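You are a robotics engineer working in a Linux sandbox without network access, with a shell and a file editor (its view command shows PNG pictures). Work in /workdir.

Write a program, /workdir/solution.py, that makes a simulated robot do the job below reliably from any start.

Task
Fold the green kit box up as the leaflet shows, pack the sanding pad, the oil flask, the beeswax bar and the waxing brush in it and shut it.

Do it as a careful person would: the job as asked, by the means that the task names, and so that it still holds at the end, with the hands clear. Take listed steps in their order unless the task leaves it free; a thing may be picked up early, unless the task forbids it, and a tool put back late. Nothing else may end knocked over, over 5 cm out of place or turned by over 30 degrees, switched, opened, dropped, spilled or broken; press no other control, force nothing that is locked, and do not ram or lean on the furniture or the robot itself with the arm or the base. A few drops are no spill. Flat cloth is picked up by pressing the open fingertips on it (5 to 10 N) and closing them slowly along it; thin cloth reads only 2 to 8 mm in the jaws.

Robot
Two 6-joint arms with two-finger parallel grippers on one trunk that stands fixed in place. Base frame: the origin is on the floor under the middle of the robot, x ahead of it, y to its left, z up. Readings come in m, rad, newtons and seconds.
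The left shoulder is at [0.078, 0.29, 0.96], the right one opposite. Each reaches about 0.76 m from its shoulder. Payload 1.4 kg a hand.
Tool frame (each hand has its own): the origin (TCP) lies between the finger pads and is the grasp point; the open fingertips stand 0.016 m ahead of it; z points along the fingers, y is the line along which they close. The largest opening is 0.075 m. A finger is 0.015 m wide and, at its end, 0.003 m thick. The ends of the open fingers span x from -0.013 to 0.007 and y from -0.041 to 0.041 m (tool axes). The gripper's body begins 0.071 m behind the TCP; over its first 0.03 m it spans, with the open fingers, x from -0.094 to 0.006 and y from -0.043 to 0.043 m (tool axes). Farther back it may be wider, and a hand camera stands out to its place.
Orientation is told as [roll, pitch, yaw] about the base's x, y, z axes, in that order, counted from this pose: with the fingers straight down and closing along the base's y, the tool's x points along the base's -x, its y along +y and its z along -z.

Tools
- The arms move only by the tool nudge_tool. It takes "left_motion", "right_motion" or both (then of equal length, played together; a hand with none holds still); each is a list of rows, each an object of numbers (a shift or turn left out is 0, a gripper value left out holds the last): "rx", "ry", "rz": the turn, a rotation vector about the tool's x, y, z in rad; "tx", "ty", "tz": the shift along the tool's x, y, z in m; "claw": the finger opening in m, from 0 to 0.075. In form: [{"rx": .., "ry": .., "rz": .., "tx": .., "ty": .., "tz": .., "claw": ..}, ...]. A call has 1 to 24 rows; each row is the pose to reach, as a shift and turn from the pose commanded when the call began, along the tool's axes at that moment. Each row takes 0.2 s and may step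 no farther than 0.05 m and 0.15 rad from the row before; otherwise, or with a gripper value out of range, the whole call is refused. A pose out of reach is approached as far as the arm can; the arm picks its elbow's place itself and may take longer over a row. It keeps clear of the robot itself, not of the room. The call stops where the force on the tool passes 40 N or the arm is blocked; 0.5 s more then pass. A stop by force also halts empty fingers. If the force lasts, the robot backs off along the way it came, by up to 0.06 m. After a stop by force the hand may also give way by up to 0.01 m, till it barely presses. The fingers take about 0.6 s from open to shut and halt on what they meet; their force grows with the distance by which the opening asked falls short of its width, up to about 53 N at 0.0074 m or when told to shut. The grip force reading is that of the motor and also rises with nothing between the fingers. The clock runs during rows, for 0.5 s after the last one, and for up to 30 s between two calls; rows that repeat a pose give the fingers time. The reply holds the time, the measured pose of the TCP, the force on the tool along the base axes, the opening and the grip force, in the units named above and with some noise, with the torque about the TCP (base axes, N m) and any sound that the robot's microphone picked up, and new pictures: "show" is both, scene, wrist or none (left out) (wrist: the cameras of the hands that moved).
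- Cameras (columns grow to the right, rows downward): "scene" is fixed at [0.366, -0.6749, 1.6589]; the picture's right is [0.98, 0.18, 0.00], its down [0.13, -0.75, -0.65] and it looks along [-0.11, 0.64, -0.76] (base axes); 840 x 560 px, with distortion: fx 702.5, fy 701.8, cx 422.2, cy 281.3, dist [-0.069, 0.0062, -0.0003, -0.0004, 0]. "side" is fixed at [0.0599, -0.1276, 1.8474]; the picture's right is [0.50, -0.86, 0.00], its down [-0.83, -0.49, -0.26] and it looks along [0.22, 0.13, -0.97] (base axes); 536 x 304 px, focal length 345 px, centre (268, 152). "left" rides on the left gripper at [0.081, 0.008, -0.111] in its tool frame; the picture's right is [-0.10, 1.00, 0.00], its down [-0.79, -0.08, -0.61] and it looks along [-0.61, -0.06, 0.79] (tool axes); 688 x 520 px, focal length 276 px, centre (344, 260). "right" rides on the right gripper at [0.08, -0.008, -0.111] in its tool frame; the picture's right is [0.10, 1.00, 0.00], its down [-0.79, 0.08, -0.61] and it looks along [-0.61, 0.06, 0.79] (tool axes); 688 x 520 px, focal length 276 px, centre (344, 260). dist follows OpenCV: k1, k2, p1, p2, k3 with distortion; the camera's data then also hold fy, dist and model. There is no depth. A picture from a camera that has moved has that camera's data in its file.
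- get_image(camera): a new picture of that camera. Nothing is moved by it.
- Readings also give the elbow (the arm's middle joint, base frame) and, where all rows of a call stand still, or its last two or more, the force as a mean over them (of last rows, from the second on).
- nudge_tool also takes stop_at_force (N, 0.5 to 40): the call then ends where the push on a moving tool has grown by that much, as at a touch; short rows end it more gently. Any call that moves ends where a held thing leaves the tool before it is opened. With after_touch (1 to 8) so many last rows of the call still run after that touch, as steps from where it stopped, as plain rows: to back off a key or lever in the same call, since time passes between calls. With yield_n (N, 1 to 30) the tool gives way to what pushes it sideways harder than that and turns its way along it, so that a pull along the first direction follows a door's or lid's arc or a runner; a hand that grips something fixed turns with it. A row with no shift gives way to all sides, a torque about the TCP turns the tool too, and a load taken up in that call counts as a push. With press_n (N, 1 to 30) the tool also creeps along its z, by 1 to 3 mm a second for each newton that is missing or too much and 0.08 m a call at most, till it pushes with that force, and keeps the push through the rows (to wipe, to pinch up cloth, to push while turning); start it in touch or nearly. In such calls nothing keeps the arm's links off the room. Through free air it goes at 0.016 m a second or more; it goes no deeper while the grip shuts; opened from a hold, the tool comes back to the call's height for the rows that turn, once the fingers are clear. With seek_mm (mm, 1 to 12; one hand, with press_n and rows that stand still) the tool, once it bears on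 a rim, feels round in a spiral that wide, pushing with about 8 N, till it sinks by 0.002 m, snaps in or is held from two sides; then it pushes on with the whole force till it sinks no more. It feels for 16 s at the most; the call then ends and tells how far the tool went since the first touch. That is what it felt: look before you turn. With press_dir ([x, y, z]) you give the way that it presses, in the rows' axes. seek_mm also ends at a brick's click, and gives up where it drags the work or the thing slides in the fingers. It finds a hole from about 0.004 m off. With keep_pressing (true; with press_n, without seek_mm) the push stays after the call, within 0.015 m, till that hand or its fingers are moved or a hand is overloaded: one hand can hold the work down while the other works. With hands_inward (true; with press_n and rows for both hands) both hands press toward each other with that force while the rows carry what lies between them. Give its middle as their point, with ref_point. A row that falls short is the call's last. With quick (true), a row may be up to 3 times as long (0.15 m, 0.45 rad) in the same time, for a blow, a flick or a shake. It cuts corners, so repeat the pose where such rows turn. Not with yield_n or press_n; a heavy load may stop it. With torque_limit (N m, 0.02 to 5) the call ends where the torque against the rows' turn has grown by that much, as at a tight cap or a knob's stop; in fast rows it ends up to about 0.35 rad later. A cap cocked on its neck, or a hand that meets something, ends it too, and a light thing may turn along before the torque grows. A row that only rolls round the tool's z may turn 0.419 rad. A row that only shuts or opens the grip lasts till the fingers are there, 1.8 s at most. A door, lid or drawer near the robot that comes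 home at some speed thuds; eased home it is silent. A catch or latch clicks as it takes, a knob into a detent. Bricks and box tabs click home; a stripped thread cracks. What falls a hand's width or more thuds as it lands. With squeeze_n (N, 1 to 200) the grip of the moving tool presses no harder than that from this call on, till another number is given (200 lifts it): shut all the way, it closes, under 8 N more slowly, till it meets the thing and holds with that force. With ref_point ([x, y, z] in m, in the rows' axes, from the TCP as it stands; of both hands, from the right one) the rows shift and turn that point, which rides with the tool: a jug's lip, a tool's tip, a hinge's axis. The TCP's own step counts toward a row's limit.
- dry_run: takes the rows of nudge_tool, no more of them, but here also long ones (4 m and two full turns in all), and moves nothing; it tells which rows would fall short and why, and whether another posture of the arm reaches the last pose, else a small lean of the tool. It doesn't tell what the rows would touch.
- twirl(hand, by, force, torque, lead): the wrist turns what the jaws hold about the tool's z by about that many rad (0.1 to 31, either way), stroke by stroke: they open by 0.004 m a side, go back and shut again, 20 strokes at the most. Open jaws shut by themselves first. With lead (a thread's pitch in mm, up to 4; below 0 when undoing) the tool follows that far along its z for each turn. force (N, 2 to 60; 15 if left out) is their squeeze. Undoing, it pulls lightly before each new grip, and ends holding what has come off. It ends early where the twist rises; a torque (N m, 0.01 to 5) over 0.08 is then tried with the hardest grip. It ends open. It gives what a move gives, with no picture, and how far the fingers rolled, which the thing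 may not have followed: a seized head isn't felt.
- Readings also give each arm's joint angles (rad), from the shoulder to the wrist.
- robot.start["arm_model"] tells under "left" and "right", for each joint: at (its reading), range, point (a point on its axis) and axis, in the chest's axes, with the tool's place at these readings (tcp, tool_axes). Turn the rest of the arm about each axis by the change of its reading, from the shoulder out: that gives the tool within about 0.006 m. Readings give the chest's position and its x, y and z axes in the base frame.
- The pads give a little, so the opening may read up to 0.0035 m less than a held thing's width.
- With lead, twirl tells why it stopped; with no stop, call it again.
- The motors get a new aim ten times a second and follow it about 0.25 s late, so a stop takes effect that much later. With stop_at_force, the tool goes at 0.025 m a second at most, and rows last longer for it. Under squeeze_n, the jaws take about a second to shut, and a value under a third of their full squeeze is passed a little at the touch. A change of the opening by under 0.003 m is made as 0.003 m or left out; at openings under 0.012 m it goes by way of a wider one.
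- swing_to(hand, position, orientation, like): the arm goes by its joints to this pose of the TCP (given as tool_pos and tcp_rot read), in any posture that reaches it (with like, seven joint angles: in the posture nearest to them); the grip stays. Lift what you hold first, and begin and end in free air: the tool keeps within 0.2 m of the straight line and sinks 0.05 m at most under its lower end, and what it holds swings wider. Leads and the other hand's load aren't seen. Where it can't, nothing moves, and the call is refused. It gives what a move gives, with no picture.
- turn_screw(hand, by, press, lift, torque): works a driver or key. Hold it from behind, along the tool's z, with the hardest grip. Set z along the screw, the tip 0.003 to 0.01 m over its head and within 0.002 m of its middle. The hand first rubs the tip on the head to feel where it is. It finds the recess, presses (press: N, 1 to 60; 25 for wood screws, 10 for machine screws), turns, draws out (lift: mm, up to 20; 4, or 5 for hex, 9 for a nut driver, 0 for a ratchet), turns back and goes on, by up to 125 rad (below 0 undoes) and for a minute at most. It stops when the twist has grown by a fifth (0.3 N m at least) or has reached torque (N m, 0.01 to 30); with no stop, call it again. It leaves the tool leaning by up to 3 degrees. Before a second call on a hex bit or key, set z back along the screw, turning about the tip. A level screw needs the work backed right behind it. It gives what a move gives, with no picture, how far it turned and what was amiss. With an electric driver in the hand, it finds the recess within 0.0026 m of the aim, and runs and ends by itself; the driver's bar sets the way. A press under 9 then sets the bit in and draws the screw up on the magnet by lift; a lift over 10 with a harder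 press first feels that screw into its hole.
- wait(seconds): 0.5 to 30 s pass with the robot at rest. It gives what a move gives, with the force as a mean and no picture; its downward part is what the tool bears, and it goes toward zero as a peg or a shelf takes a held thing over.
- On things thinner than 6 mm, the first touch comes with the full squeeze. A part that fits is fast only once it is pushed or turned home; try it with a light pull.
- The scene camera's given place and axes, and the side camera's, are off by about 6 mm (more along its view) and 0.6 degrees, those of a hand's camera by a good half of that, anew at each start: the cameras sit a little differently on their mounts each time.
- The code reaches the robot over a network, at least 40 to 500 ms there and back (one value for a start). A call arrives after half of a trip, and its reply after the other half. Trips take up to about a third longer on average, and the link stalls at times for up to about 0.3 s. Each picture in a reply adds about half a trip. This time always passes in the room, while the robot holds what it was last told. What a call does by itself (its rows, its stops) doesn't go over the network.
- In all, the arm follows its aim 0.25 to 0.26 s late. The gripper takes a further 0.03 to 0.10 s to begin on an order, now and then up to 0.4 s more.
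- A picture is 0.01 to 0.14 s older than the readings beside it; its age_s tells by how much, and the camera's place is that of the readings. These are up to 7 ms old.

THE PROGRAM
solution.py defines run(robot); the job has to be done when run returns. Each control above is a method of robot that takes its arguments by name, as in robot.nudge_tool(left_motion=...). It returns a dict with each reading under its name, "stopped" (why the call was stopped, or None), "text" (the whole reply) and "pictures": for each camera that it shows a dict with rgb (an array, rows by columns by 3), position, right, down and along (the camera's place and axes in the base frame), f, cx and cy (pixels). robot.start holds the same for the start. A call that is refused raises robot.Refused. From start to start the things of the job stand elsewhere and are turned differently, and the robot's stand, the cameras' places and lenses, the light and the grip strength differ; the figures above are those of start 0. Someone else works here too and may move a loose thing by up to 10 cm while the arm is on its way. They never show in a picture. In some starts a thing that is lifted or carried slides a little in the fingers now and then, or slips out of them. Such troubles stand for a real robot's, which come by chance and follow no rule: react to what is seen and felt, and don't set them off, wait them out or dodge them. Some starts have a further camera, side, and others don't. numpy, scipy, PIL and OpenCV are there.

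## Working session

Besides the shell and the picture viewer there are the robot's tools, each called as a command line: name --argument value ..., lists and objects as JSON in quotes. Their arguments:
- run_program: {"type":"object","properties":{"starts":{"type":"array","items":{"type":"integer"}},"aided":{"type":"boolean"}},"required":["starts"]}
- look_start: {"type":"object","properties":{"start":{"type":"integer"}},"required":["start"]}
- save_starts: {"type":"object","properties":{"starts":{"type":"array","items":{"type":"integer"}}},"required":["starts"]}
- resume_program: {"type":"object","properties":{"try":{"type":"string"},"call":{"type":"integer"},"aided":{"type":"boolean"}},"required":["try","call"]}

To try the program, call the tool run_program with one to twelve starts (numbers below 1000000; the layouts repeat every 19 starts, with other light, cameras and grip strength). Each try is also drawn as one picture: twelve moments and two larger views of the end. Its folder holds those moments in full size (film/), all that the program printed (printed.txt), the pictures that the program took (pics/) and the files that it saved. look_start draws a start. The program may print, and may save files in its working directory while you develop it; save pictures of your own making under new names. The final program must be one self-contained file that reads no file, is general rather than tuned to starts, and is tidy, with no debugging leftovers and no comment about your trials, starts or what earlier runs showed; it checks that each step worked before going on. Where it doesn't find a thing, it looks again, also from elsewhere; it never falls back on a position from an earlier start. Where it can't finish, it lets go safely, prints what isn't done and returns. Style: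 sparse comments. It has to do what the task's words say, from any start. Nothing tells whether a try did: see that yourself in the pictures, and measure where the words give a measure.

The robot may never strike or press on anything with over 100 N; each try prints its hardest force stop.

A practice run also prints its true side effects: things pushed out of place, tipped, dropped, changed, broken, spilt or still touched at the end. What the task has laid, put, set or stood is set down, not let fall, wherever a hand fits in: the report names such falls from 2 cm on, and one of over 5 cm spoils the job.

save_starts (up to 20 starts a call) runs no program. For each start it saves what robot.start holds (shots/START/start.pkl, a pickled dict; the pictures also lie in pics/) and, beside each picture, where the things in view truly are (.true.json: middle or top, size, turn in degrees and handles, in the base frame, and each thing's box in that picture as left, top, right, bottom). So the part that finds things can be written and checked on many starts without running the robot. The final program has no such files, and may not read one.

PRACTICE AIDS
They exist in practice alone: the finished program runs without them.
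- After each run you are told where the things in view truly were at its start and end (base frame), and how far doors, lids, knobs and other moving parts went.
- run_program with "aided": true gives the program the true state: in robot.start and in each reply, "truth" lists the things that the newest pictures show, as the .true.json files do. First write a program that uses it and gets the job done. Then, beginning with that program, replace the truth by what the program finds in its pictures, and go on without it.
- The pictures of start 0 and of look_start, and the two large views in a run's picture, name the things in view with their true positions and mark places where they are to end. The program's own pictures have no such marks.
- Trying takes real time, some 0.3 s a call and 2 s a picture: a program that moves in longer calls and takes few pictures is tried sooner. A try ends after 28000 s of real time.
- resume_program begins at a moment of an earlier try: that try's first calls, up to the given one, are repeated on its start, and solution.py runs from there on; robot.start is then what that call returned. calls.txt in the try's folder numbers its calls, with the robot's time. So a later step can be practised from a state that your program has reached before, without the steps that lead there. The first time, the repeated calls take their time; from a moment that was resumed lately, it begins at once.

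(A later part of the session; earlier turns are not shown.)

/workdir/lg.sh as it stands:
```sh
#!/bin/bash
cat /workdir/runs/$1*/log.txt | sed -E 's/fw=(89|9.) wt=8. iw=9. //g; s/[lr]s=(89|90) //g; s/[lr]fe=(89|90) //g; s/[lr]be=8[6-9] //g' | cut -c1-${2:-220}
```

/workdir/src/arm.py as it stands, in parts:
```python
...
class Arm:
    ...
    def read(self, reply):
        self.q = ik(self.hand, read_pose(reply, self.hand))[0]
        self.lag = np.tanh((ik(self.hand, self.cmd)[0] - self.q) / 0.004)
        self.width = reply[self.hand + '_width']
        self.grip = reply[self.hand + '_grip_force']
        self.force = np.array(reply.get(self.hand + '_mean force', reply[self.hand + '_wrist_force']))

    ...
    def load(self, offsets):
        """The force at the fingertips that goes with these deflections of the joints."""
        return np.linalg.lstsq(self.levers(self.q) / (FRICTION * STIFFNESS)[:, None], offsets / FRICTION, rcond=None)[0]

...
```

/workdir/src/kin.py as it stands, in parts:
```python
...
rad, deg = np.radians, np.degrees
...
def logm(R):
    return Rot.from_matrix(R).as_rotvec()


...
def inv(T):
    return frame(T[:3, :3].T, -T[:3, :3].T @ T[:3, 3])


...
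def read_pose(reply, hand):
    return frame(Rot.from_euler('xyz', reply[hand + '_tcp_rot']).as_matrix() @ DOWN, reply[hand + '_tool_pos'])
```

View /workdir/runs/039_start15/film.png

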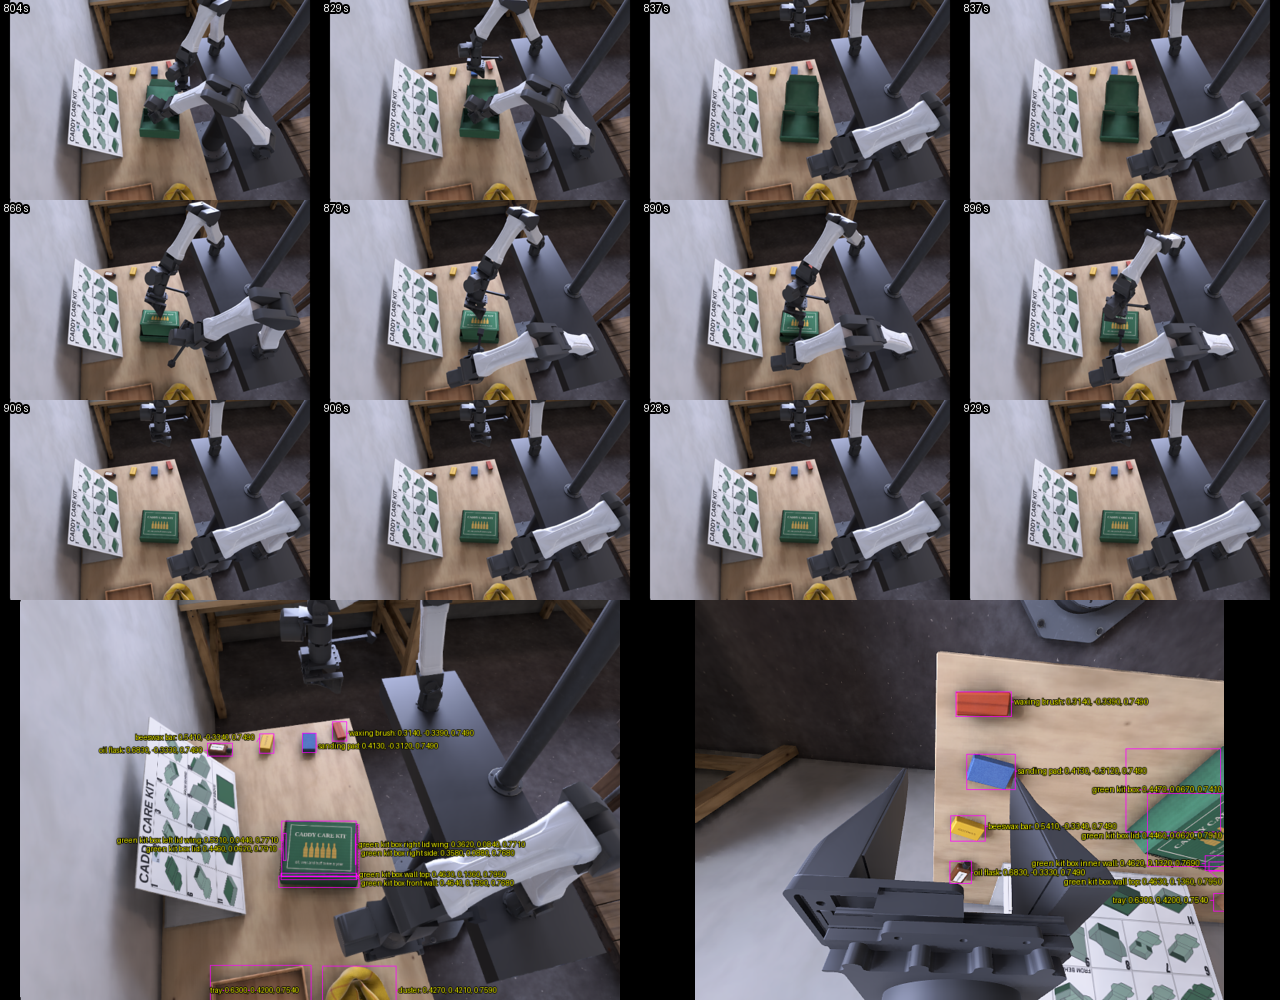

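```bash
cd /workdir; ls runs | tr '\n' ' '; echo; ls runs/022_start15/pics | grep png | tr '\n' ' '; echo; ./lg.sh 022_start15 150 | grep -v "^   [0-9]" | tail -45; cat sheet.py
```

```text
002_start0 003_start15 003_start9 004_start15 005_start15 006_start15 007_start15 008_start15 009_start15 010_start15 011_start15 012_start15 013_start15 014_start15 015_start15 016_start15 017_start15 018_start15 019_start0 019_start15 019_start5 020_start15 021_start12 021_start15 021_start5 022_start12 022_start15 022_start5 023_start15 024_start15 025_start15 026_start15 027_start15 028_start15 029_start15 030_start15 031_start15 032_start15 033_start15 034_start15 035_start15 036_start15 037_start15 038_start15 039_start15 
000_left.png 000_right.png 000_scene.png 000_side.png 004_scene.png 005_side.png 007_left.png 010_left.png 012_left.png 015_left.png 017_left.png 021_right.png 024_right.png 026_right.png 029_right.png 031_right.png 039_right.png 045_right.png 048_scene.png 049_left.png 050_right.png 057_right.png 062_right.png 065_right.png 068_scene.png 069_left.png 070_right.png 077_right.png 082_right.png 085_right.png 087_scene.png 088_left.png 089_right.png 095_right.png 101_right.png 104_right.png 106_right.png 108_scene.png 109_left.png 110_right.png 116_right.png 140_scene.png 141_right.png 143_right.png 169_scene.png 170_right.png 177_left.png 182_left.png 185_left.png 187_left.png 189_left.png 192_left.png 193_scene.png 194_scene.png 195_left.png 197_left.png 202_left.png 204_left.png 207_left.png 209_left.png 212_left.png 213_scene.png 214_scene.png 215_left.png 218_left.png 241_scene.png 242_left.png 245_left.png 263_scene.png 264_left.png 266_left.png 277_scene.png 278_left.png 280_left.png 297_scene.png 298_left.png 300_left.png 305_left.png 307_left.png 309_left.png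 311_left.png 315_left.png 316_scene.png 317_scene.png 318_left.png 320_left.png 348_scene.png 349_left.png 350_right.png 
=> ls=11 | 0.439 0.066 165
   holder left tip err [-14.1   9.9  -9.4] load [  1.2  -1.4 -21.1] F [-5.9  3.6 28.8]
r fold the left side ((-0.05, 5, -42, 90), None) cost 0.8 reach 0.3 {}
  119 look right 0.91 [-5.3  1.9  2.4] ls=7 | 0.440 0.067 165  TRUE ls=3 | 0.439 0.066 165
=> ls=78 | 0.439 0.065 165
   holder right tip err [-11.9  -6.9  -3.9] load [  1.5   1.9 -21.4] F [-0.3 -4.5 25.1]
l lift the right side ((0, -15, 0, 0, 43), ('base', (0, -0.03), -98, 46, 135)) cost 0.9 reach 0.0 {'arm': -2}
  150 look left 0.99 [-1.5  2.4  0. ] ls=77 lfe=-2 | 0.441 0.064 165  TRUE ls=78 | 0.440 0.065 165
=> ls=77 rs=14 | 0.441 0.065 165
   holder right tip err [-10.9  -7.5  -4.2] load [  1.4   1.9 -22. ] F [-0.4 -2.7 25.1]
l lift the right side ((0, -15, 0, 0, 43), None) cost -2.2 reach 0.0 {'arm': -2}
  169 look left 0.97 [0.  0.  0.1] ls=77 lfe=-2 rs=13 | 0.441 0.064 165  TRUE ls=77 rs=14 | 0.441 0.066 165
=> ls=77 rs=25 | 0.442 0.066 165
   holder right tip err [-10.1  -7.   -3.9] load [  1.3   1.9 -22.6] F [-1.1 -4.2 24.9]
l fold the right side ((0, -15, 0, 180), None) cost -2.5 reach 0.0 {'stand': -3}
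  189 look left 0.84 [-0.9 -0.6 -0.4] ls=77 rs=25 | 0.441 0.064 165  TRUE ls=77 rs=25 | 0.442 0.066 165
=> ls=77 rs=80 rfe=-9 rbe=-9 | 0.442 0.066 165
MARK sides 212 t 368.1 ls=77 rs=80 rfe=-9 rbe=-9 | 0.442 0.066 165
   holder right tip err [-9.7 -6.6 -3.9] load [  1.3   1.9 -22.7] F [-0.7 -5.  23.8]
l fold the right front ear (((-10, 0), 12, -1), None) cost -2.5 reach 0.0 {}
  215 look left 0.91 [-0.1 -3.   0.6] ls=77 rs=80 rfe=-8 rbe=-9 | 0.442 0.067 165  TRUE ls=77 rs=80 rfe=-9 rbe=-8 | 0.442 0.067 165
=> ls=77 rs=79 rfe=71 rbe=-8 | 0.442 0.066 166
   holder right tip err [-10.7  -7.2  -4. ] load [  1.3   2.3 -23.1] F [-0.7 -3.9 24.5]
l fold the right front ear (((-10, 0), 12, -1), None) cost -2.5 reach 0.0 {}
  235 look left 0.80 [2.5 1.3 0.3] ls=77 rs=79 rfe=70 rbe=-8 | 0.441 0.067 165  TRUE ls=77 rs=78 rfe=70 rbe=-8 | 0.442 0.066 166
=> ls=77 rs=76 rfe=87 rbe=-8 | 0.442 0.066 166
   holder right tip err [-10.7  -7.   -4. ] load [  1.3   2.2 -23. ] F [ 0.1 -3.9 24.2]
l fold the left front ear (((30, 16), 12, 1), None) cost 7.7 reach 4.5 {}
  249 look left 1.00 [-0.6 -1.4 -0.1] ls=77 rs=76 rfe=87 rbe=-8 | 0.442 0.067 165  TRUE ls=77 rs=76 rfe=87 rbe=-8 | 0.442 0.066 166
=> ls=78 lfe=85 rs=76 rfe=87 rbe=-8 | 0.442 0.066 166
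MARK frontears 266 t 442.8 ls=78 lfe=85 rs=76 rfe=87 rbe=-8 | 0.442 0.066 166
   holder right tip err [-10.7  -6.6  -4.1] load [  1.2   2.  -23.1] F [-0.9 -3.9 24. ]
l lift the inner wall ((0.012, 15, 0, 0, 50), None) cost -2.4 reach 0.0 {'arm': -2}
  268 look left 0.90 [2.  1.1 0.2] ls=78 lfe=85 rs=76 rfe=87 rbe=-8 | 0.441 0.067 166  TRUE ls=78 lfe=85 rs=76 rfe=87 rbe=-8 | 0.442 0.067 166
=> iw=15 ls=78 lfe=82 rs=76 rfe=87 rbe=-8 | 0.442 0.067 166
MARK peeled 285 t 468.5 iw=15 ls=78 lfe=82 rs=76 rfe=87 rbe=-8 | 0.442 0.067 166
   holder right tip err [-10.8  -6.3  -4.1] load [  1.2   2.  -23.1] F [-0.3 -2.4 23.7]
l fold the front wall ((0, -15, 12, 0, 50), None) cost -2.6 reach 0.0 {}
  287 look left 0.90 [ 0.1 -0.3  0.1] iw=15 ls=77 lfe=82 rs=76 rfe=87 rbe=-8 | 0.441 0.067 166  TRUE iw=15 ls=78 lfe=82 rs=76 rfe=87 rbe=-8 | 0.442 0.
  STOPPED stopped in row 1 (left hand): the held thing left the tool; the commanded pose is now the measured one
  STOP call 313 left rows 1 q [-18.4  46.   85.9  37.4  16.4  -9.6] last [-20.   47.1  86.1  37.4  19.2 -10.2]
SETBACK stopped in row 1 (left hand): the held thing left the tool; the commanded pose is now the measured one
=> fw=120 wt=52 iw=38 ls=47 lfe=157 rs=47 rfe=157 rbe=-4 | 0.442 0.067 166
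TROUBLE gave up
END 316 504.0 fw=120 wt=52 iw=38 ls=47 lfe=157 rs=47 rfe=157 rbe=-4 | 0.442 0.067 166
import sys,glob,cv2,numpy as np
# usage: sheet.py run pattern cols scale [x0 y0 x1 y1] [from to]
run,pat,cols,sc=sys.argv[1],sys.argv[2],int(sys.argv[3]),float(sys.argv[4])
run=sorted(glob.glob(f'/workdir/runs/{run}*'))[0]
fs=[]
for p in pat.split(','): fs+=sorted(glob.glob(f'{run}/{p}.png'))
a=list(map(int,sys.argv[5:]))
if len(a) in (2,6): fs=fs[a[-2]:a[-1]]
ims=[]
for f in fs:
    im=cv2.imread(f)
    if len(a)>=4: im=im[a[1]:a[3],a[0]:a[2]]
    im=cv2.resize(im,None,fx=sc,fy=sc,interpolation=cv2.INTER_AREA if sc<1 else cv2.INTER_CUBIC)
    im=(255*(im/255.)**0.8).astype('u1')
    cv2.putText(im,f.split('/')[-1][:-4],(3,14),0,0.5,(0,255,255),1)
    ims.append(im)
H=max(i.shape[0] for i in ims);W=max(i.shape[1] for i in ims)
ims=[cv2.copyMakeBorder(i,0,H-i.shape[0],0,W-i.shape[1],0) for i in ims]
while len(ims)%cols: ims.append(np.zeros_like(ims[0]))
cv2.imwrite('/workdir/tmp/a.png',np.vstack([np.hstack(ims[k:k+cols]) for k in range(0,len(ims),cols)]))
print(len(fs))
```

```bash
cd /workdir; python3 sheet.py 022_start15 'pics/116_right,pics/141_right,pics/192_left,pics/215_left,pics/242_left,pics/264_left,pics/298_left,pics/318_left,pics/349_left' 3 0.7 0 0 688 440
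```

```text
9
```

View /workdir/tmp/a.png

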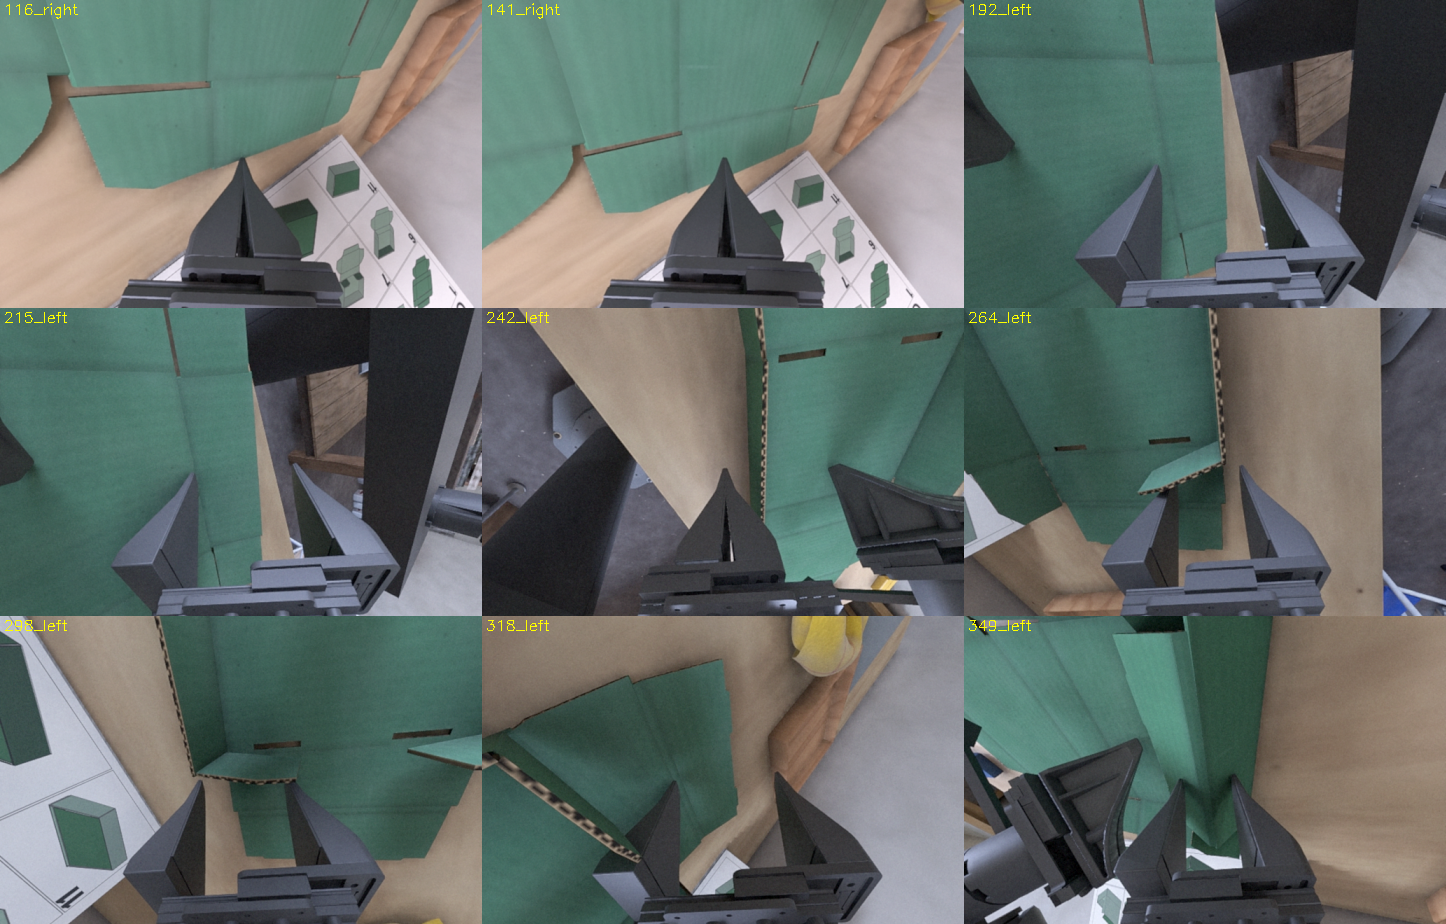

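```bash
cd /workdir; python3 - <<'E'
import pickle,glob,re,collections,numpy as np
c=collections.Counter()
for f in sorted(glob.glob('runs/*/record.pkl')):
    try: rec=pickle.load(open(f,'rb'))
    except Exception as e: continue
    rec=rec[0] if isinstance(rec,tuple) else rec
    for i,r in enumerate(rec):
        t=r['reply']['text']
        for l in t.split('\n'):
            if re.match(r'^(time|left_|right_|chest|truth)',l): continue
            k=re.sub(r'-?\d+\.?\d*','#',l)[:260]
            c[k]+=1
            if 'out of reach' in l: print(f[5:16],r['call'],l[:200])
for k,v in c.most_common(30): print(v,k)
E
```

```text
019_start0/ 120 right hand out of reach, approached as far as the arm can: row 2 (row 2: the arm would meet the robot's body; short by 0.031 m and 0.017 rad)
019_start0/ 121 right hand out of reach, approached as far as the arm can: row 1 (row 1: the arm would meet the robot's body; short by 0.012 m and 0.0 rad)
019_start0/ 123 right hand out of reach, approached as far as the arm can: row 1 (row 1: the arm would meet the robot's body; short by 0.009 m and 0.017 rad)
019_start0/ 134 right hand out of reach, approached as far as the arm can: row 3 (row 3: the arm can't take that pose from this posture; short by 0.012 m and 0.017 rad)
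029_start15 330 right hand out of reach, approached as far as the arm can: row 6 (row 6: the arm would meet the other arm; short by 0.004 m and 0.035 rad)
866 stops so far: #
711 right joints allow a turn about the tool's z of: [#, #]
651 left joints allow a turn about the tool's z of: [#, #]
21 stopped in row # (right hand): the arm was blocked (hand on something outside); the commanded pose is now the measured one
3 right hand out of reach, approached as far as the arm can: row # (row #: the arm would meet the robot's body; short by # m and # rad)
3 stopped in row # (left hand): the held thing left the tool; the commanded pose is now the measured one
2 stopped in row # (right hand): the arm was blocked; the commanded pose is now the measured one
2 stopped in row # (left hand): the arm was blocked; the commanded pose is now the measured one
1 stopped in row # (right hand): the arm was blocked (arm near the robot's body); the commanded pose is now the measured one
1 right hand out of reach, approached as far as the arm can: row # (row #: the arm can't take that pose from this posture; short by # m and # rad)
1 right hand out of reach, approached as far as the arm can: row # (row #: the arm would meet the other arm; short by # m and # rad)
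1 heard: click, click
```

```bash
cd /workdir/tmp; cat > t.py <<'E'
exec(open('/workdir/tmp/off.py').read())
for run,lo,hi in (('019_start0',117,140),('029_start15',327,340)):
    rec=pickle.load(open(f'/workdir/runs/{run}/record.pkl','rb')); rec=rec[0] if isinstance(rec,tuple) else rec
    for r in rec:
        if lo<=r['call']<=hi:
            for h,rows in r['rows'].items():
                T=read_pose(r['reply'],h); D=inv(rows[-1][0])@T
                print(r['call'],h[0],len(rows),D[:3,3]*1000,deg(logm(D[:3,:3])),'OUT' if 'out of reach' in r['reply']['text'] else '', 'STOP' if r['reply']['stopped'] else '')
E
python3 t.py
```

```text
117 l 6 [-96.6 -26.3 -12.5] [  5.5 -16.6   8. ]  
118 r 13 [-17.   -1.3 -55.3] [-2.6  0.7  0. ]  STOP
120 r 2 [-18.1  -5.  -38.2] [-1. -1. -0.] OUT 
121 r 1 [-21.8  -5.1 -49.4] [-1.1 -0.8 -0.1] OUT 
122 r 1 [-21.7  -4.9 -49.6] [-1.1 -0.7 -0.1]  
123 r 5 [ -79.3  -18.6 -109.8] [  5.1 -13.4  -2.3] OUT 
125 r 1 [ -78.5  -19.4 -109.4] [  5.  -13.3  -2.2]  
127 r 5 [ -76.6   10.7 -106.1] [  4.6 -12.6  -4.9]  
129 r 4 [ -78.7   31.7 -105.7] [  4.5 -11.4  -7. ]  
131 r 4 [ -86.4   50.8 -101.2] [  4.4 -10.7  -9.2]  
133 r 1 [-76.4  47.1 -91.5] [ 3.4 -8.7 -7.9]  
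134 r 6 [-63.4  29.9 -49.8] [ 4.  -7.5 -9.9] OUT 
137 r 13 [-84.  -28.1 -83.7] [  5.7 -13.6  -2.5]  
139 r 1 [-79.9 -26.3 -80.7] [  5.5 -12.9  -2.5]  
140 r 1 [-78.1 -26.1 -80.5] [  6.1 -12.5  -2.7]  
328 l 5 [ 1.1 -1.4  4.4] [-1.7  0.5 -0.1]  
329 r 6 [16.1 -2.9  5.1] [-1.1  2.7  1.5]  
330 r 16 [ 72.1 -50.7  51.4] [-43.9   0.5  34.5] OUT 
```

```bash
cd /workdir; diff <(awk '/^def roll_front/,/^HEEL|^def seat|^import pickle/' runs/023_start15/solution.py) <(awk '/^def roll_front/,/^HEEL/' src/fold.py) | cut -c1-240; for r in 023 025; do cat runs/$r*/log.txt | sed -E 's/ rbe=-?[0-9]+//; s/ \| .*//; s/ g [0-9]+//' | cut -c1-170 | awk 'NR>4' | head -44; done
```

```text
7a8,10
>     # how far the three creases are bent in all, and of that the front wall and the wall top
>     path = np.array([(rest, box.angles['front wall'], box.angles['wall top']), (86, 16, 14), (100, 38, 10), (136, 74, 10), (180, 79, 12), (215, 84, 16), (245, 88, 33), (266, 90, 53)])
> 
9,10c12
<         wall = np.interp(total, (rest, 72, 144, 160, 200), (box.angles['front wall'], 14, 82, 88, 90))
<         top = np.interp(total - wall, (rest - box.angles['front wall'], 58, 120, 180), (box.angles['wall top'], 12, 50, 90))
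---
>         wall, top = (np.interp(total, path[:, 0], path[:, i]) for i in (1, 2))
22c24,25
<         force = -now.frames['front wall'][:3, 0] * np.interp(total, (rest, 45, 200, 270), (0, 5.5, 5.5, 1))
---
>         wall = now.frames['front wall']
>         force = -wall[:3, 0] * np.interp(total, (rest, 45, 86, 100, 136, 155, 200, 270), (0, 5, 4.5, 3, 3, 5.5, 6, 2)) + wall[:3, 2] * np.interp(total, (86, 100, 136, 155), (0, 1.5, 1.5, 0))
35c38
<     hand, option = assign(rig, 'fold the front wall', options, lambda o: [push(o, rest, 0.008)] + [push(o, total) for total in (100, 139, 180, 220, 270)], holds)
---
>     hand, option = assign(rig, 'fold the front wall', options, lambda o: [push(o, rest, 0.008)] + [push(o, total) for total in (100, 139, 180, 220, 266)], holds)
38,45c41,42
<     totals = np.r_[np.linspace(rest, 144, 15), np.arange(153, 271, 9)]
<     rig.follow(hand, [push(option, total, -0.002 * (total < 45)) for total in totals], limit=6)
<     home = push(option, 270)
<     rig.snap(hand, other(hand))
<     rig.send({hand: [Step(home.T, 0.0)]}, rest=4, squeeze_n=40)
<     rig.trace(hand, home)
<     rig.snap(hand, other(hand))
<     rig.ease(hand, [Step(home.T, 0.03)])
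---
>     totals = np.r_[np.linspace(rest, 86, 9), 90, 95, np.arange(100, 136, 9), np.arange(136, 267, 10)]
>     rig.follow(hand, [push(option, total, -0.002 * (total < 45)) for total in totals], limit=5)
46a44,46
>     rig.mark('rolled')
>     seat_tabs(rig, hand)
> 
48c48
< import pickle, base64, zlib, time
---
> HEEL = np.array([-0.085, 0, -0.071])
   289 l  err [-3.4  3.8 -1. ] load [ 1.2 -1.   2.5] w 0/-1 iw=15 ls=78 lfe=82 rs=76 rfe=87
   290 l  err [ 0.  -0.8 -1.3] load [ 0.9 -0.6  3.4] w 0/-1 iw=15 ls=78 lfe=82 rs=76 rfe=87
   291 l  err [-0.3  4.  -2.5] load [ 0.7 -1.1  3.5] w 0/0 iw=14 ls=78 lfe=82 rs=76 rfe=87
   292 l fw:2 wt:1 iw:20 err [-0.7  1.3  0.6] load [ 0.9 -2.9  3.3] w 0/0 fw=2 wt=3 iw=21 ls=78 lfe=82 rs=76 rfe=87
   293 l fw:5 wt:3 iw:25 err [-0.1 -1.   2. ] load [ 1.  -4.4  3.2] w 0/0 fw=4 wt=7 iw=28 ls=78 lfe=82 rs=76 rfe=87
   294 l fw:7 wt:5 iw:30 err [-0.4 -3.7  0.7] load [ 1.7 -5.5  2.8] w 0/0 fw=4 wt=11 iw=36 ls=78 lfe=82 rs=76 rfe=87
   295 l fw:9 wt:7 iw:35 err [-0.5 -4.9 -0.2] load [ 1.6 -5.2  3.1] w 0/0 fw=7 wt=12 iw=38 ls=78 lfe=82 rs=76 rfe=87
   296 l fw:11 wt:10 iw:40 err [-0.3 -3.9 -1.9] load [ 2.  -4.6  3.6] w 0/0 fw=9 wt=13 iw=42 ls=78 lfe=82 rs=76 rfe=87
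   297 l fw:14 wt:12 iw:45 err [-0.1 -3.5 -1.2] load [ 1.8 -3.9  4. ] w 0/0 fw=12 wt=14 iw=48 ls=78 lfe=82 rs=76 rfe=87
   298 l fw:21 wt:12 iw:46 err [-0.4 -1.4 -5.3] load [ 2.  -3.3  4.7] w 0/0 fw=16 wt=14 iw=53 ls=78 lfe=82 rs=76 rfe=87
   299 l fw:30 wt:13 iw:46 err [-0.2  0.7 -5.4] load [ 1.9 -2.9  4.9] w 0/0 fw=24 wt=14 iw=53 ls=78 lfe=82 rs=76 rfe=87
   300 l fw:38 wt:13 iw:47 err [-0.8  2.2 -6.3] load [ 2.  -2.8  4.8] w 0/0 fw=32 wt=14 iw=54 ls=78 lfe=82 rs=76 rfe=87
   301 l fw:47 wt:13 iw:47 err [-0.3  0.8 -4.5] load [ 1.6 -2.1  3.7] w 12/12 fw=44 wt=12 iw=54 ls=78 lfe=82 rs=76 rfe=87
   302 l fw:56 wt:14 iw:47 err [-0.5  4.  -4.6] load [ 1.2 -2.   2.8] w 27/27 fw=52 wt=12 iw=54 ls=78 lfe=82 rs=76 rfe=87
   303 l fw:65 wt:14 iw:47 err [-0.3  1.7 -2.7] load [ 1.3 -1.2  1.9] w 42/42 fw=64 wt=11 iw=52 ls=78 lfe=82 rs=76 rfe=87
   304 l fw:73 wt:14 iw:47 err [-0.4  2.  -2.8] load [ 1.  -0.6  0.9] w 58/58 fw=73 wt=11 iw=53 ls=77 lfe=85 rs=76 rfe=87
   305 l fw:82 wt:14 iw:48 err [-0.4  1.5 -5.9] load [0.4 0.2 0.6] w 46/45 fw=82 wt=12 iw=56 ls=76 lfe=87 rs=76 rfe=87
   306 l fw:85 wt:18 iw:50 err [-0.6  0.4 -2.4] load [0.5 0.5 1.6] w 49/49 fw=88 wt=11 iw=54 ls=76 lfe=89 rs=76 rfe=89
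   307 l fw:88 wt:22 iw:52 err [-0.7  3.2  1.9] load [ 0.8 -0.   0.1] w 52/52 fw=91 wt=10 iw=56 ls=76 lfe=92 rs=76 rfe=92
   308 l fw:89 wt:27 iw:55 err [-0.7  3.9  4.3] load [ 1.2 -0.9 -1.3] w 55/54 fw=91 wt=10 iw=62 ls=77 lfe=92 rs=77 rfe=92
   309 l fw:89 wt:32 iw:59 err [-0.7  3.6  5.4] load [ 1.6 -1.9 -3.3] w 55/55 fw=91 wt=10 iw=71 ls=77 lfe=92 rs=77 rfe=92
   310 l fw:89 wt:37 iw:62 err [-0.8  3.5  4.9] load [ 1.5 -3.  -6.7] w 52/53 fw=91 wt=9 iw=82 ls=78 lfe=92 rs=78 rfe=92
   311 l fw:90 wt:43 iw:65 err [-0.4  3.1  8.2] load [ 2.  -3.7 -8.7] w 48/48 fw=91 wt=10 iw=86 ls=79 lfe=92 rs=79 rfe=92
   312 l fw:90 wt:48 iw:69 err [-0.7  1.3 10.6] load [  2.2  -4.2 -11.7] w 45/45 fw=91 wt=10 iw=91 ls=79 lfe=92 rs=79 rfe=92
   313 l fw:90 wt:54 iw:72 err [-1.  -0.3 11.6] load [  2.1  -3.4 -11.8] w 42/41 fw=91 wt=12 iw=97 ls=80 lfe=92 rs=80 rfe=92
   314 l fw:90 wt:60 iw:75 err [-0.6 -1.2 13.3] load [  2.   -2.4 -14. ] w 39/37 fw=91 wt=11 iw=103 ls=81 lfe=91 rs=81 rfe=91
   315 l fw:90 wt:66 iw:78 err [-0.7 -1.1 14.4] load [  2.2  -1.7 -13. ] w 36/33 fw=90 wt=13 iw=109 ls=82 lfe=90 rs=82 rfe=90
   316 l fw:90 wt:72 iw:81 err [-0.7 -0.7 16.8] load [  2.3  -1.1 -14.5] w 31/28 fw=90 wt=14 iw=115 ls=83 lfe=90 rs=83 rfe=90
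   317 l fw:90 wt:78 iw:84 err [-0.4 -2.  18.5] load [  2.1  -0.1 -14.5] w 26/23 fw=90 wt=18 iw=118 ls=84 lfe=90 rs=84 rfe=90
   318 l fw:90 wt:84 iw:87 err [-0.1 -3.4 20.3] load [  2.3   0.9 -14.8] w 22/20 fw=90 wt=25 iw=120 ls=85 lfe=91 rs=85 rfe=91
   319 l fw:90 wt:90 iw:90 err [-0.4 -4.8 20.2] load [  2.    1.3 -14.1] w 17/16 fw=90 wt=36 iw=124 ls=87 lfe=90 rs=87 rfe=90
   322 l fw:90 wt:90 iw:90 err [-0.1 -1.2 17.5] load [  1.9   0.8 -12.2] w 11/16 fw=91 wt=53 iw=124 ls=87 lfe=90 rs=87 rfe=90
=> fw=89 wt=44 iw=113 ls=87 lfe=90 rs=87 rfe=90
MARK tray 327 t 517.4 fw=89 wt=44 iw=113 ls=87 lfe=90 rs=87 rfe=90
END 327 517.4 fw=89 wt=44 iw=113 ls=87 lfe=90 rs=87 rfe=90
   289 l  err [-5.8  3.1 -3.1] load [ 1.6 -1.   2.4] w 0/-1 iw=15 ls=78 lfe=82 rs=76 rfe=86
   290 l  err [-4.3  2.1 -3.4] load [ 1.9 -1.   3. ] w 0/-1 iw=15 ls=78 lfe=82 rs=76 rfe=86
   291 l  err [-2.1  3.4 -1.9] load [ 1.6 -1.4  3.2] w 0/0 iw=16 ls=78 lfe=82 rs=76 rfe=86
   292 l iw:20 err [-2.4  0.8  0.9] load [ 2.2 -3.   2.8] w 0/0 fw=2 wt=4 iw=22 ls=78 lfe=82 rs=76 rfe=86
   293 l fw:4 wt:3 iw:25 err [-2.  -1.3  1.4] load [ 2.6 -4.3  2.8] w 0/0 fw=4 wt=7 iw=28 ls=78 lfe=82 rs=76 rfe=86
   294 l fw:6 wt:5 iw:30 err [-1.8 -4.1  1.5] load [ 3.1 -5.1  2.8] w 0/0 fw=5 wt=10 iw=34 ls=78 lfe=82 rs=76 rfe=86
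   295 l fw:8 wt:7 iw:36 err [-1.4 -4.8 -0.5] load [ 3.4 -4.9  2.3] w 0/0 fw=7 wt=12 iw=37 ls=78 lfe=82 rs=76 rfe=86
   296 l fw:10 wt:8 iw:41 err [-1.4 -3.2 -0.6] load [ 3.7 -4.4  2.7] w 0/0 fw=12 wt=12 iw=38 ls=78 lfe=82 rs=76 rfe=86
   297 l fw:12 wt:10 iw:46 err [-1.2 -1.1 -1.6] load [ 4.1 -4.2  3. ] w 0/0 fw=13 wt=13 iw=41 ls=78 lfe=82 rs=76 rfe=86
   298 l fw:14 wt:12 iw:51 err [-1.4 -1.9 -1.9] load [ 4.2 -3.6  3.7] w 0/0 fw=14 wt=14 iw=51 ls=78 lfe=82 rs=76 rfe=86
   299 l fw:16 wt:14 iw:56 err [-2.   1.6 -2.1] load [ 3.6 -3.7  4. ] w 0/0 fw=16 wt=14 iw=52 ls=78 lfe=82 rs=76 rfe=86
   300 l fw:22 wt:13 iw:55 err [-1.2  1.5 -3.6] load [ 3.5 -3.4  4.9] w 0/0 fw=21 wt=14 iw=53 ls=78 lfe=82 rs=76 rfe=86
   301 l fw:30 wt:11 iw:53 err [-1.2  0.2 -2.7] load [ 3.3 -2.9  4.6] w 0/0 fw=29 wt=13 iw=53 ls=78 lfe=82 rs=76 rfe=86
   302 l fw:38 wt:10 iw:52 err [ 0.3 -1.9  0.1] load [ 2.6 -2.2  4.9] w 0/0 fw=40 wt=11 iw=50 ls=78 lfe=82 rs=76 rfe=86
   303 l fw:47 wt:10 iw:52 err [ 0.9 -1.8  2.2] load [ 2.8 -2.   2.8] w 15/15 fw=53 wt=9 iw=45 ls=78 lfe=82 rs=76 rfe=86
   304 l fw:56 wt:10 iw:52 err [ 1.1 -1.6  0.5] load [ 2.1 -1.3  2.3] w 30/30 fw=59 wt=10 iw=49 ls=78 lfe=82 rs=76 rfe=86
   305 l fw:65 wt:10 iw:52 err [ 0.9 -0.6  0.4] load [ 1.5 -0.8  1.4] w 45/45 fw=67 wt=10 iw=49 ls=77 lfe=83 rs=76 rfe=86
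   306 l fw:74 wt:10 iw:52 err [ 0.5 -3.  -0.7] load [1.2 0.3 2.2] w 58/58 fw=76 wt=11 iw=50 ls=77 lfe=86 rs=76 rfe=86
   307 l fw:75 wt:10 iw:60 err [ 0.6  1.5 -1.9] load [ 0.8  0.3 -0.1] w 46/46 fw=77 wt=12 iw=57 ls=76 lfe=86 rs=76 rfe=86
   308 l fw:76 wt:11 iw:69 err [ 0.4  2.  -3. ] load [ 0.8  0.6 -1. ] w 49/48 fw=78 wt=12 iw=67 ls=76 lfe=86 rs=76 rfe=86
   309 l fw:77 wt:11 iw:77 err [ 0.8  1.4 -3. ] load [ 1.1  0.5 -0.9] w 49/49 fw=79 wt=12 iw=77 ls=76 lfe=86 rs=76 rfe=86
   310 l fw:79 wt:12 iw:86 err [ 0.5 -1.5  1.3] load [ 1.   0.8 -1.9] w 49/49 fw=84 wt=12 iw=77 ls=76 lfe=91 rs=76 rfe=93
   311 l fw:80 wt:13 iw:93 err [ 0.3 -5.2  5.5] load [ 1.3  1.3 -3.3] w 46/47 fw=87 wt=11 iw=78 ls=77 lfe=96 rs=76 rfe=99
   312 l fw:81 wt:14 iw:101 err [ 0.2 -7.6  8.5] load [ 1.1  2.  -5.4] w 44/42 fw=92 wt=8 iw=82 ls=78 lfe=102 rs=78 rfe=105
   313 l fw:83 wt:15 iw:108 err [ 0.2 -5.9 13.6] load [ 1.   2.2 -8.4] w 40/38 fw=93 wt=6 iw=84 ls=79 lfe=104 rs=79 rfe=107
   314 l fw:84 wt:17 iw:115 err [ 0.5 -5.7 18.6] load [  1.9   2.4 -13.8] w 36/35 fw=93 wt=5 iw=86 ls=79 lfe=104 rs=79 rfe=106
   315 l fw:85 wt:22 iw:118 err [ 0.4 -4.4 23. ] load [  2.1   2.3 -17.9] w 34/31 fw=93 wt=3 iw=90 ls=79 lfe=103 rs=80 rfe=106
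   316 l fw:87 wt:28 iw:121 err [ 0.6 -3.9 27.9] load [  2.2   1.3 -18.4] w 29/27 fw=93 wt=7 iw=88 ls=80 lfe=104 rs=81 rfe=107
   317 l fw:88 wt:34 iw:124 err [ 0.5 -5.7 31. ] load [  2.5   1.4 -20.1] w 28/23 fw=92 wt=5 iw=92 ls=81 lfe=104 rs=82 rfe=106
   318 l fw:89 wt:43 iw:123 err [ 0.4 -7.9 33.3] load [  2.3   2.3 -19.4] w 27/19 fw=92 wt=2 iw=99 ls=82 lfe=102 rs=82 rfe=105
   319 l fw:90 wt:53 iw:123 err [  0.6 -10.3  35.2] load [  2.4   3.3 -18.6] w 26/16 fw=92 wt=4 iw=99 ls=83 lfe=102 rs=83 rfe=104
MARK rolled 319 t 512.7 fw=92 wt=4 iw=99 ls=83 lfe=102 rs=83 rfe=104
heel z 0.0595 tip 0.01459415984653678 reach (np.float64(68.6105893962547), array([-0.4,  1.4,  0.6,  1.6,  0. , -0.2])) 4.281957954636708 {'table': 27, 'leaflet': 81, 'st
  SWING left None
SETBACK the left hand did not go where it was told
=> fw=90 wt=6 iw=82 ls=80 lfe=91 rs=82 rfe=90
TROUBLE gave up
END 323 516.3 fw=90 wt=6 iw=82 ls=80 lfe=91 rs=82 rfe=90
```

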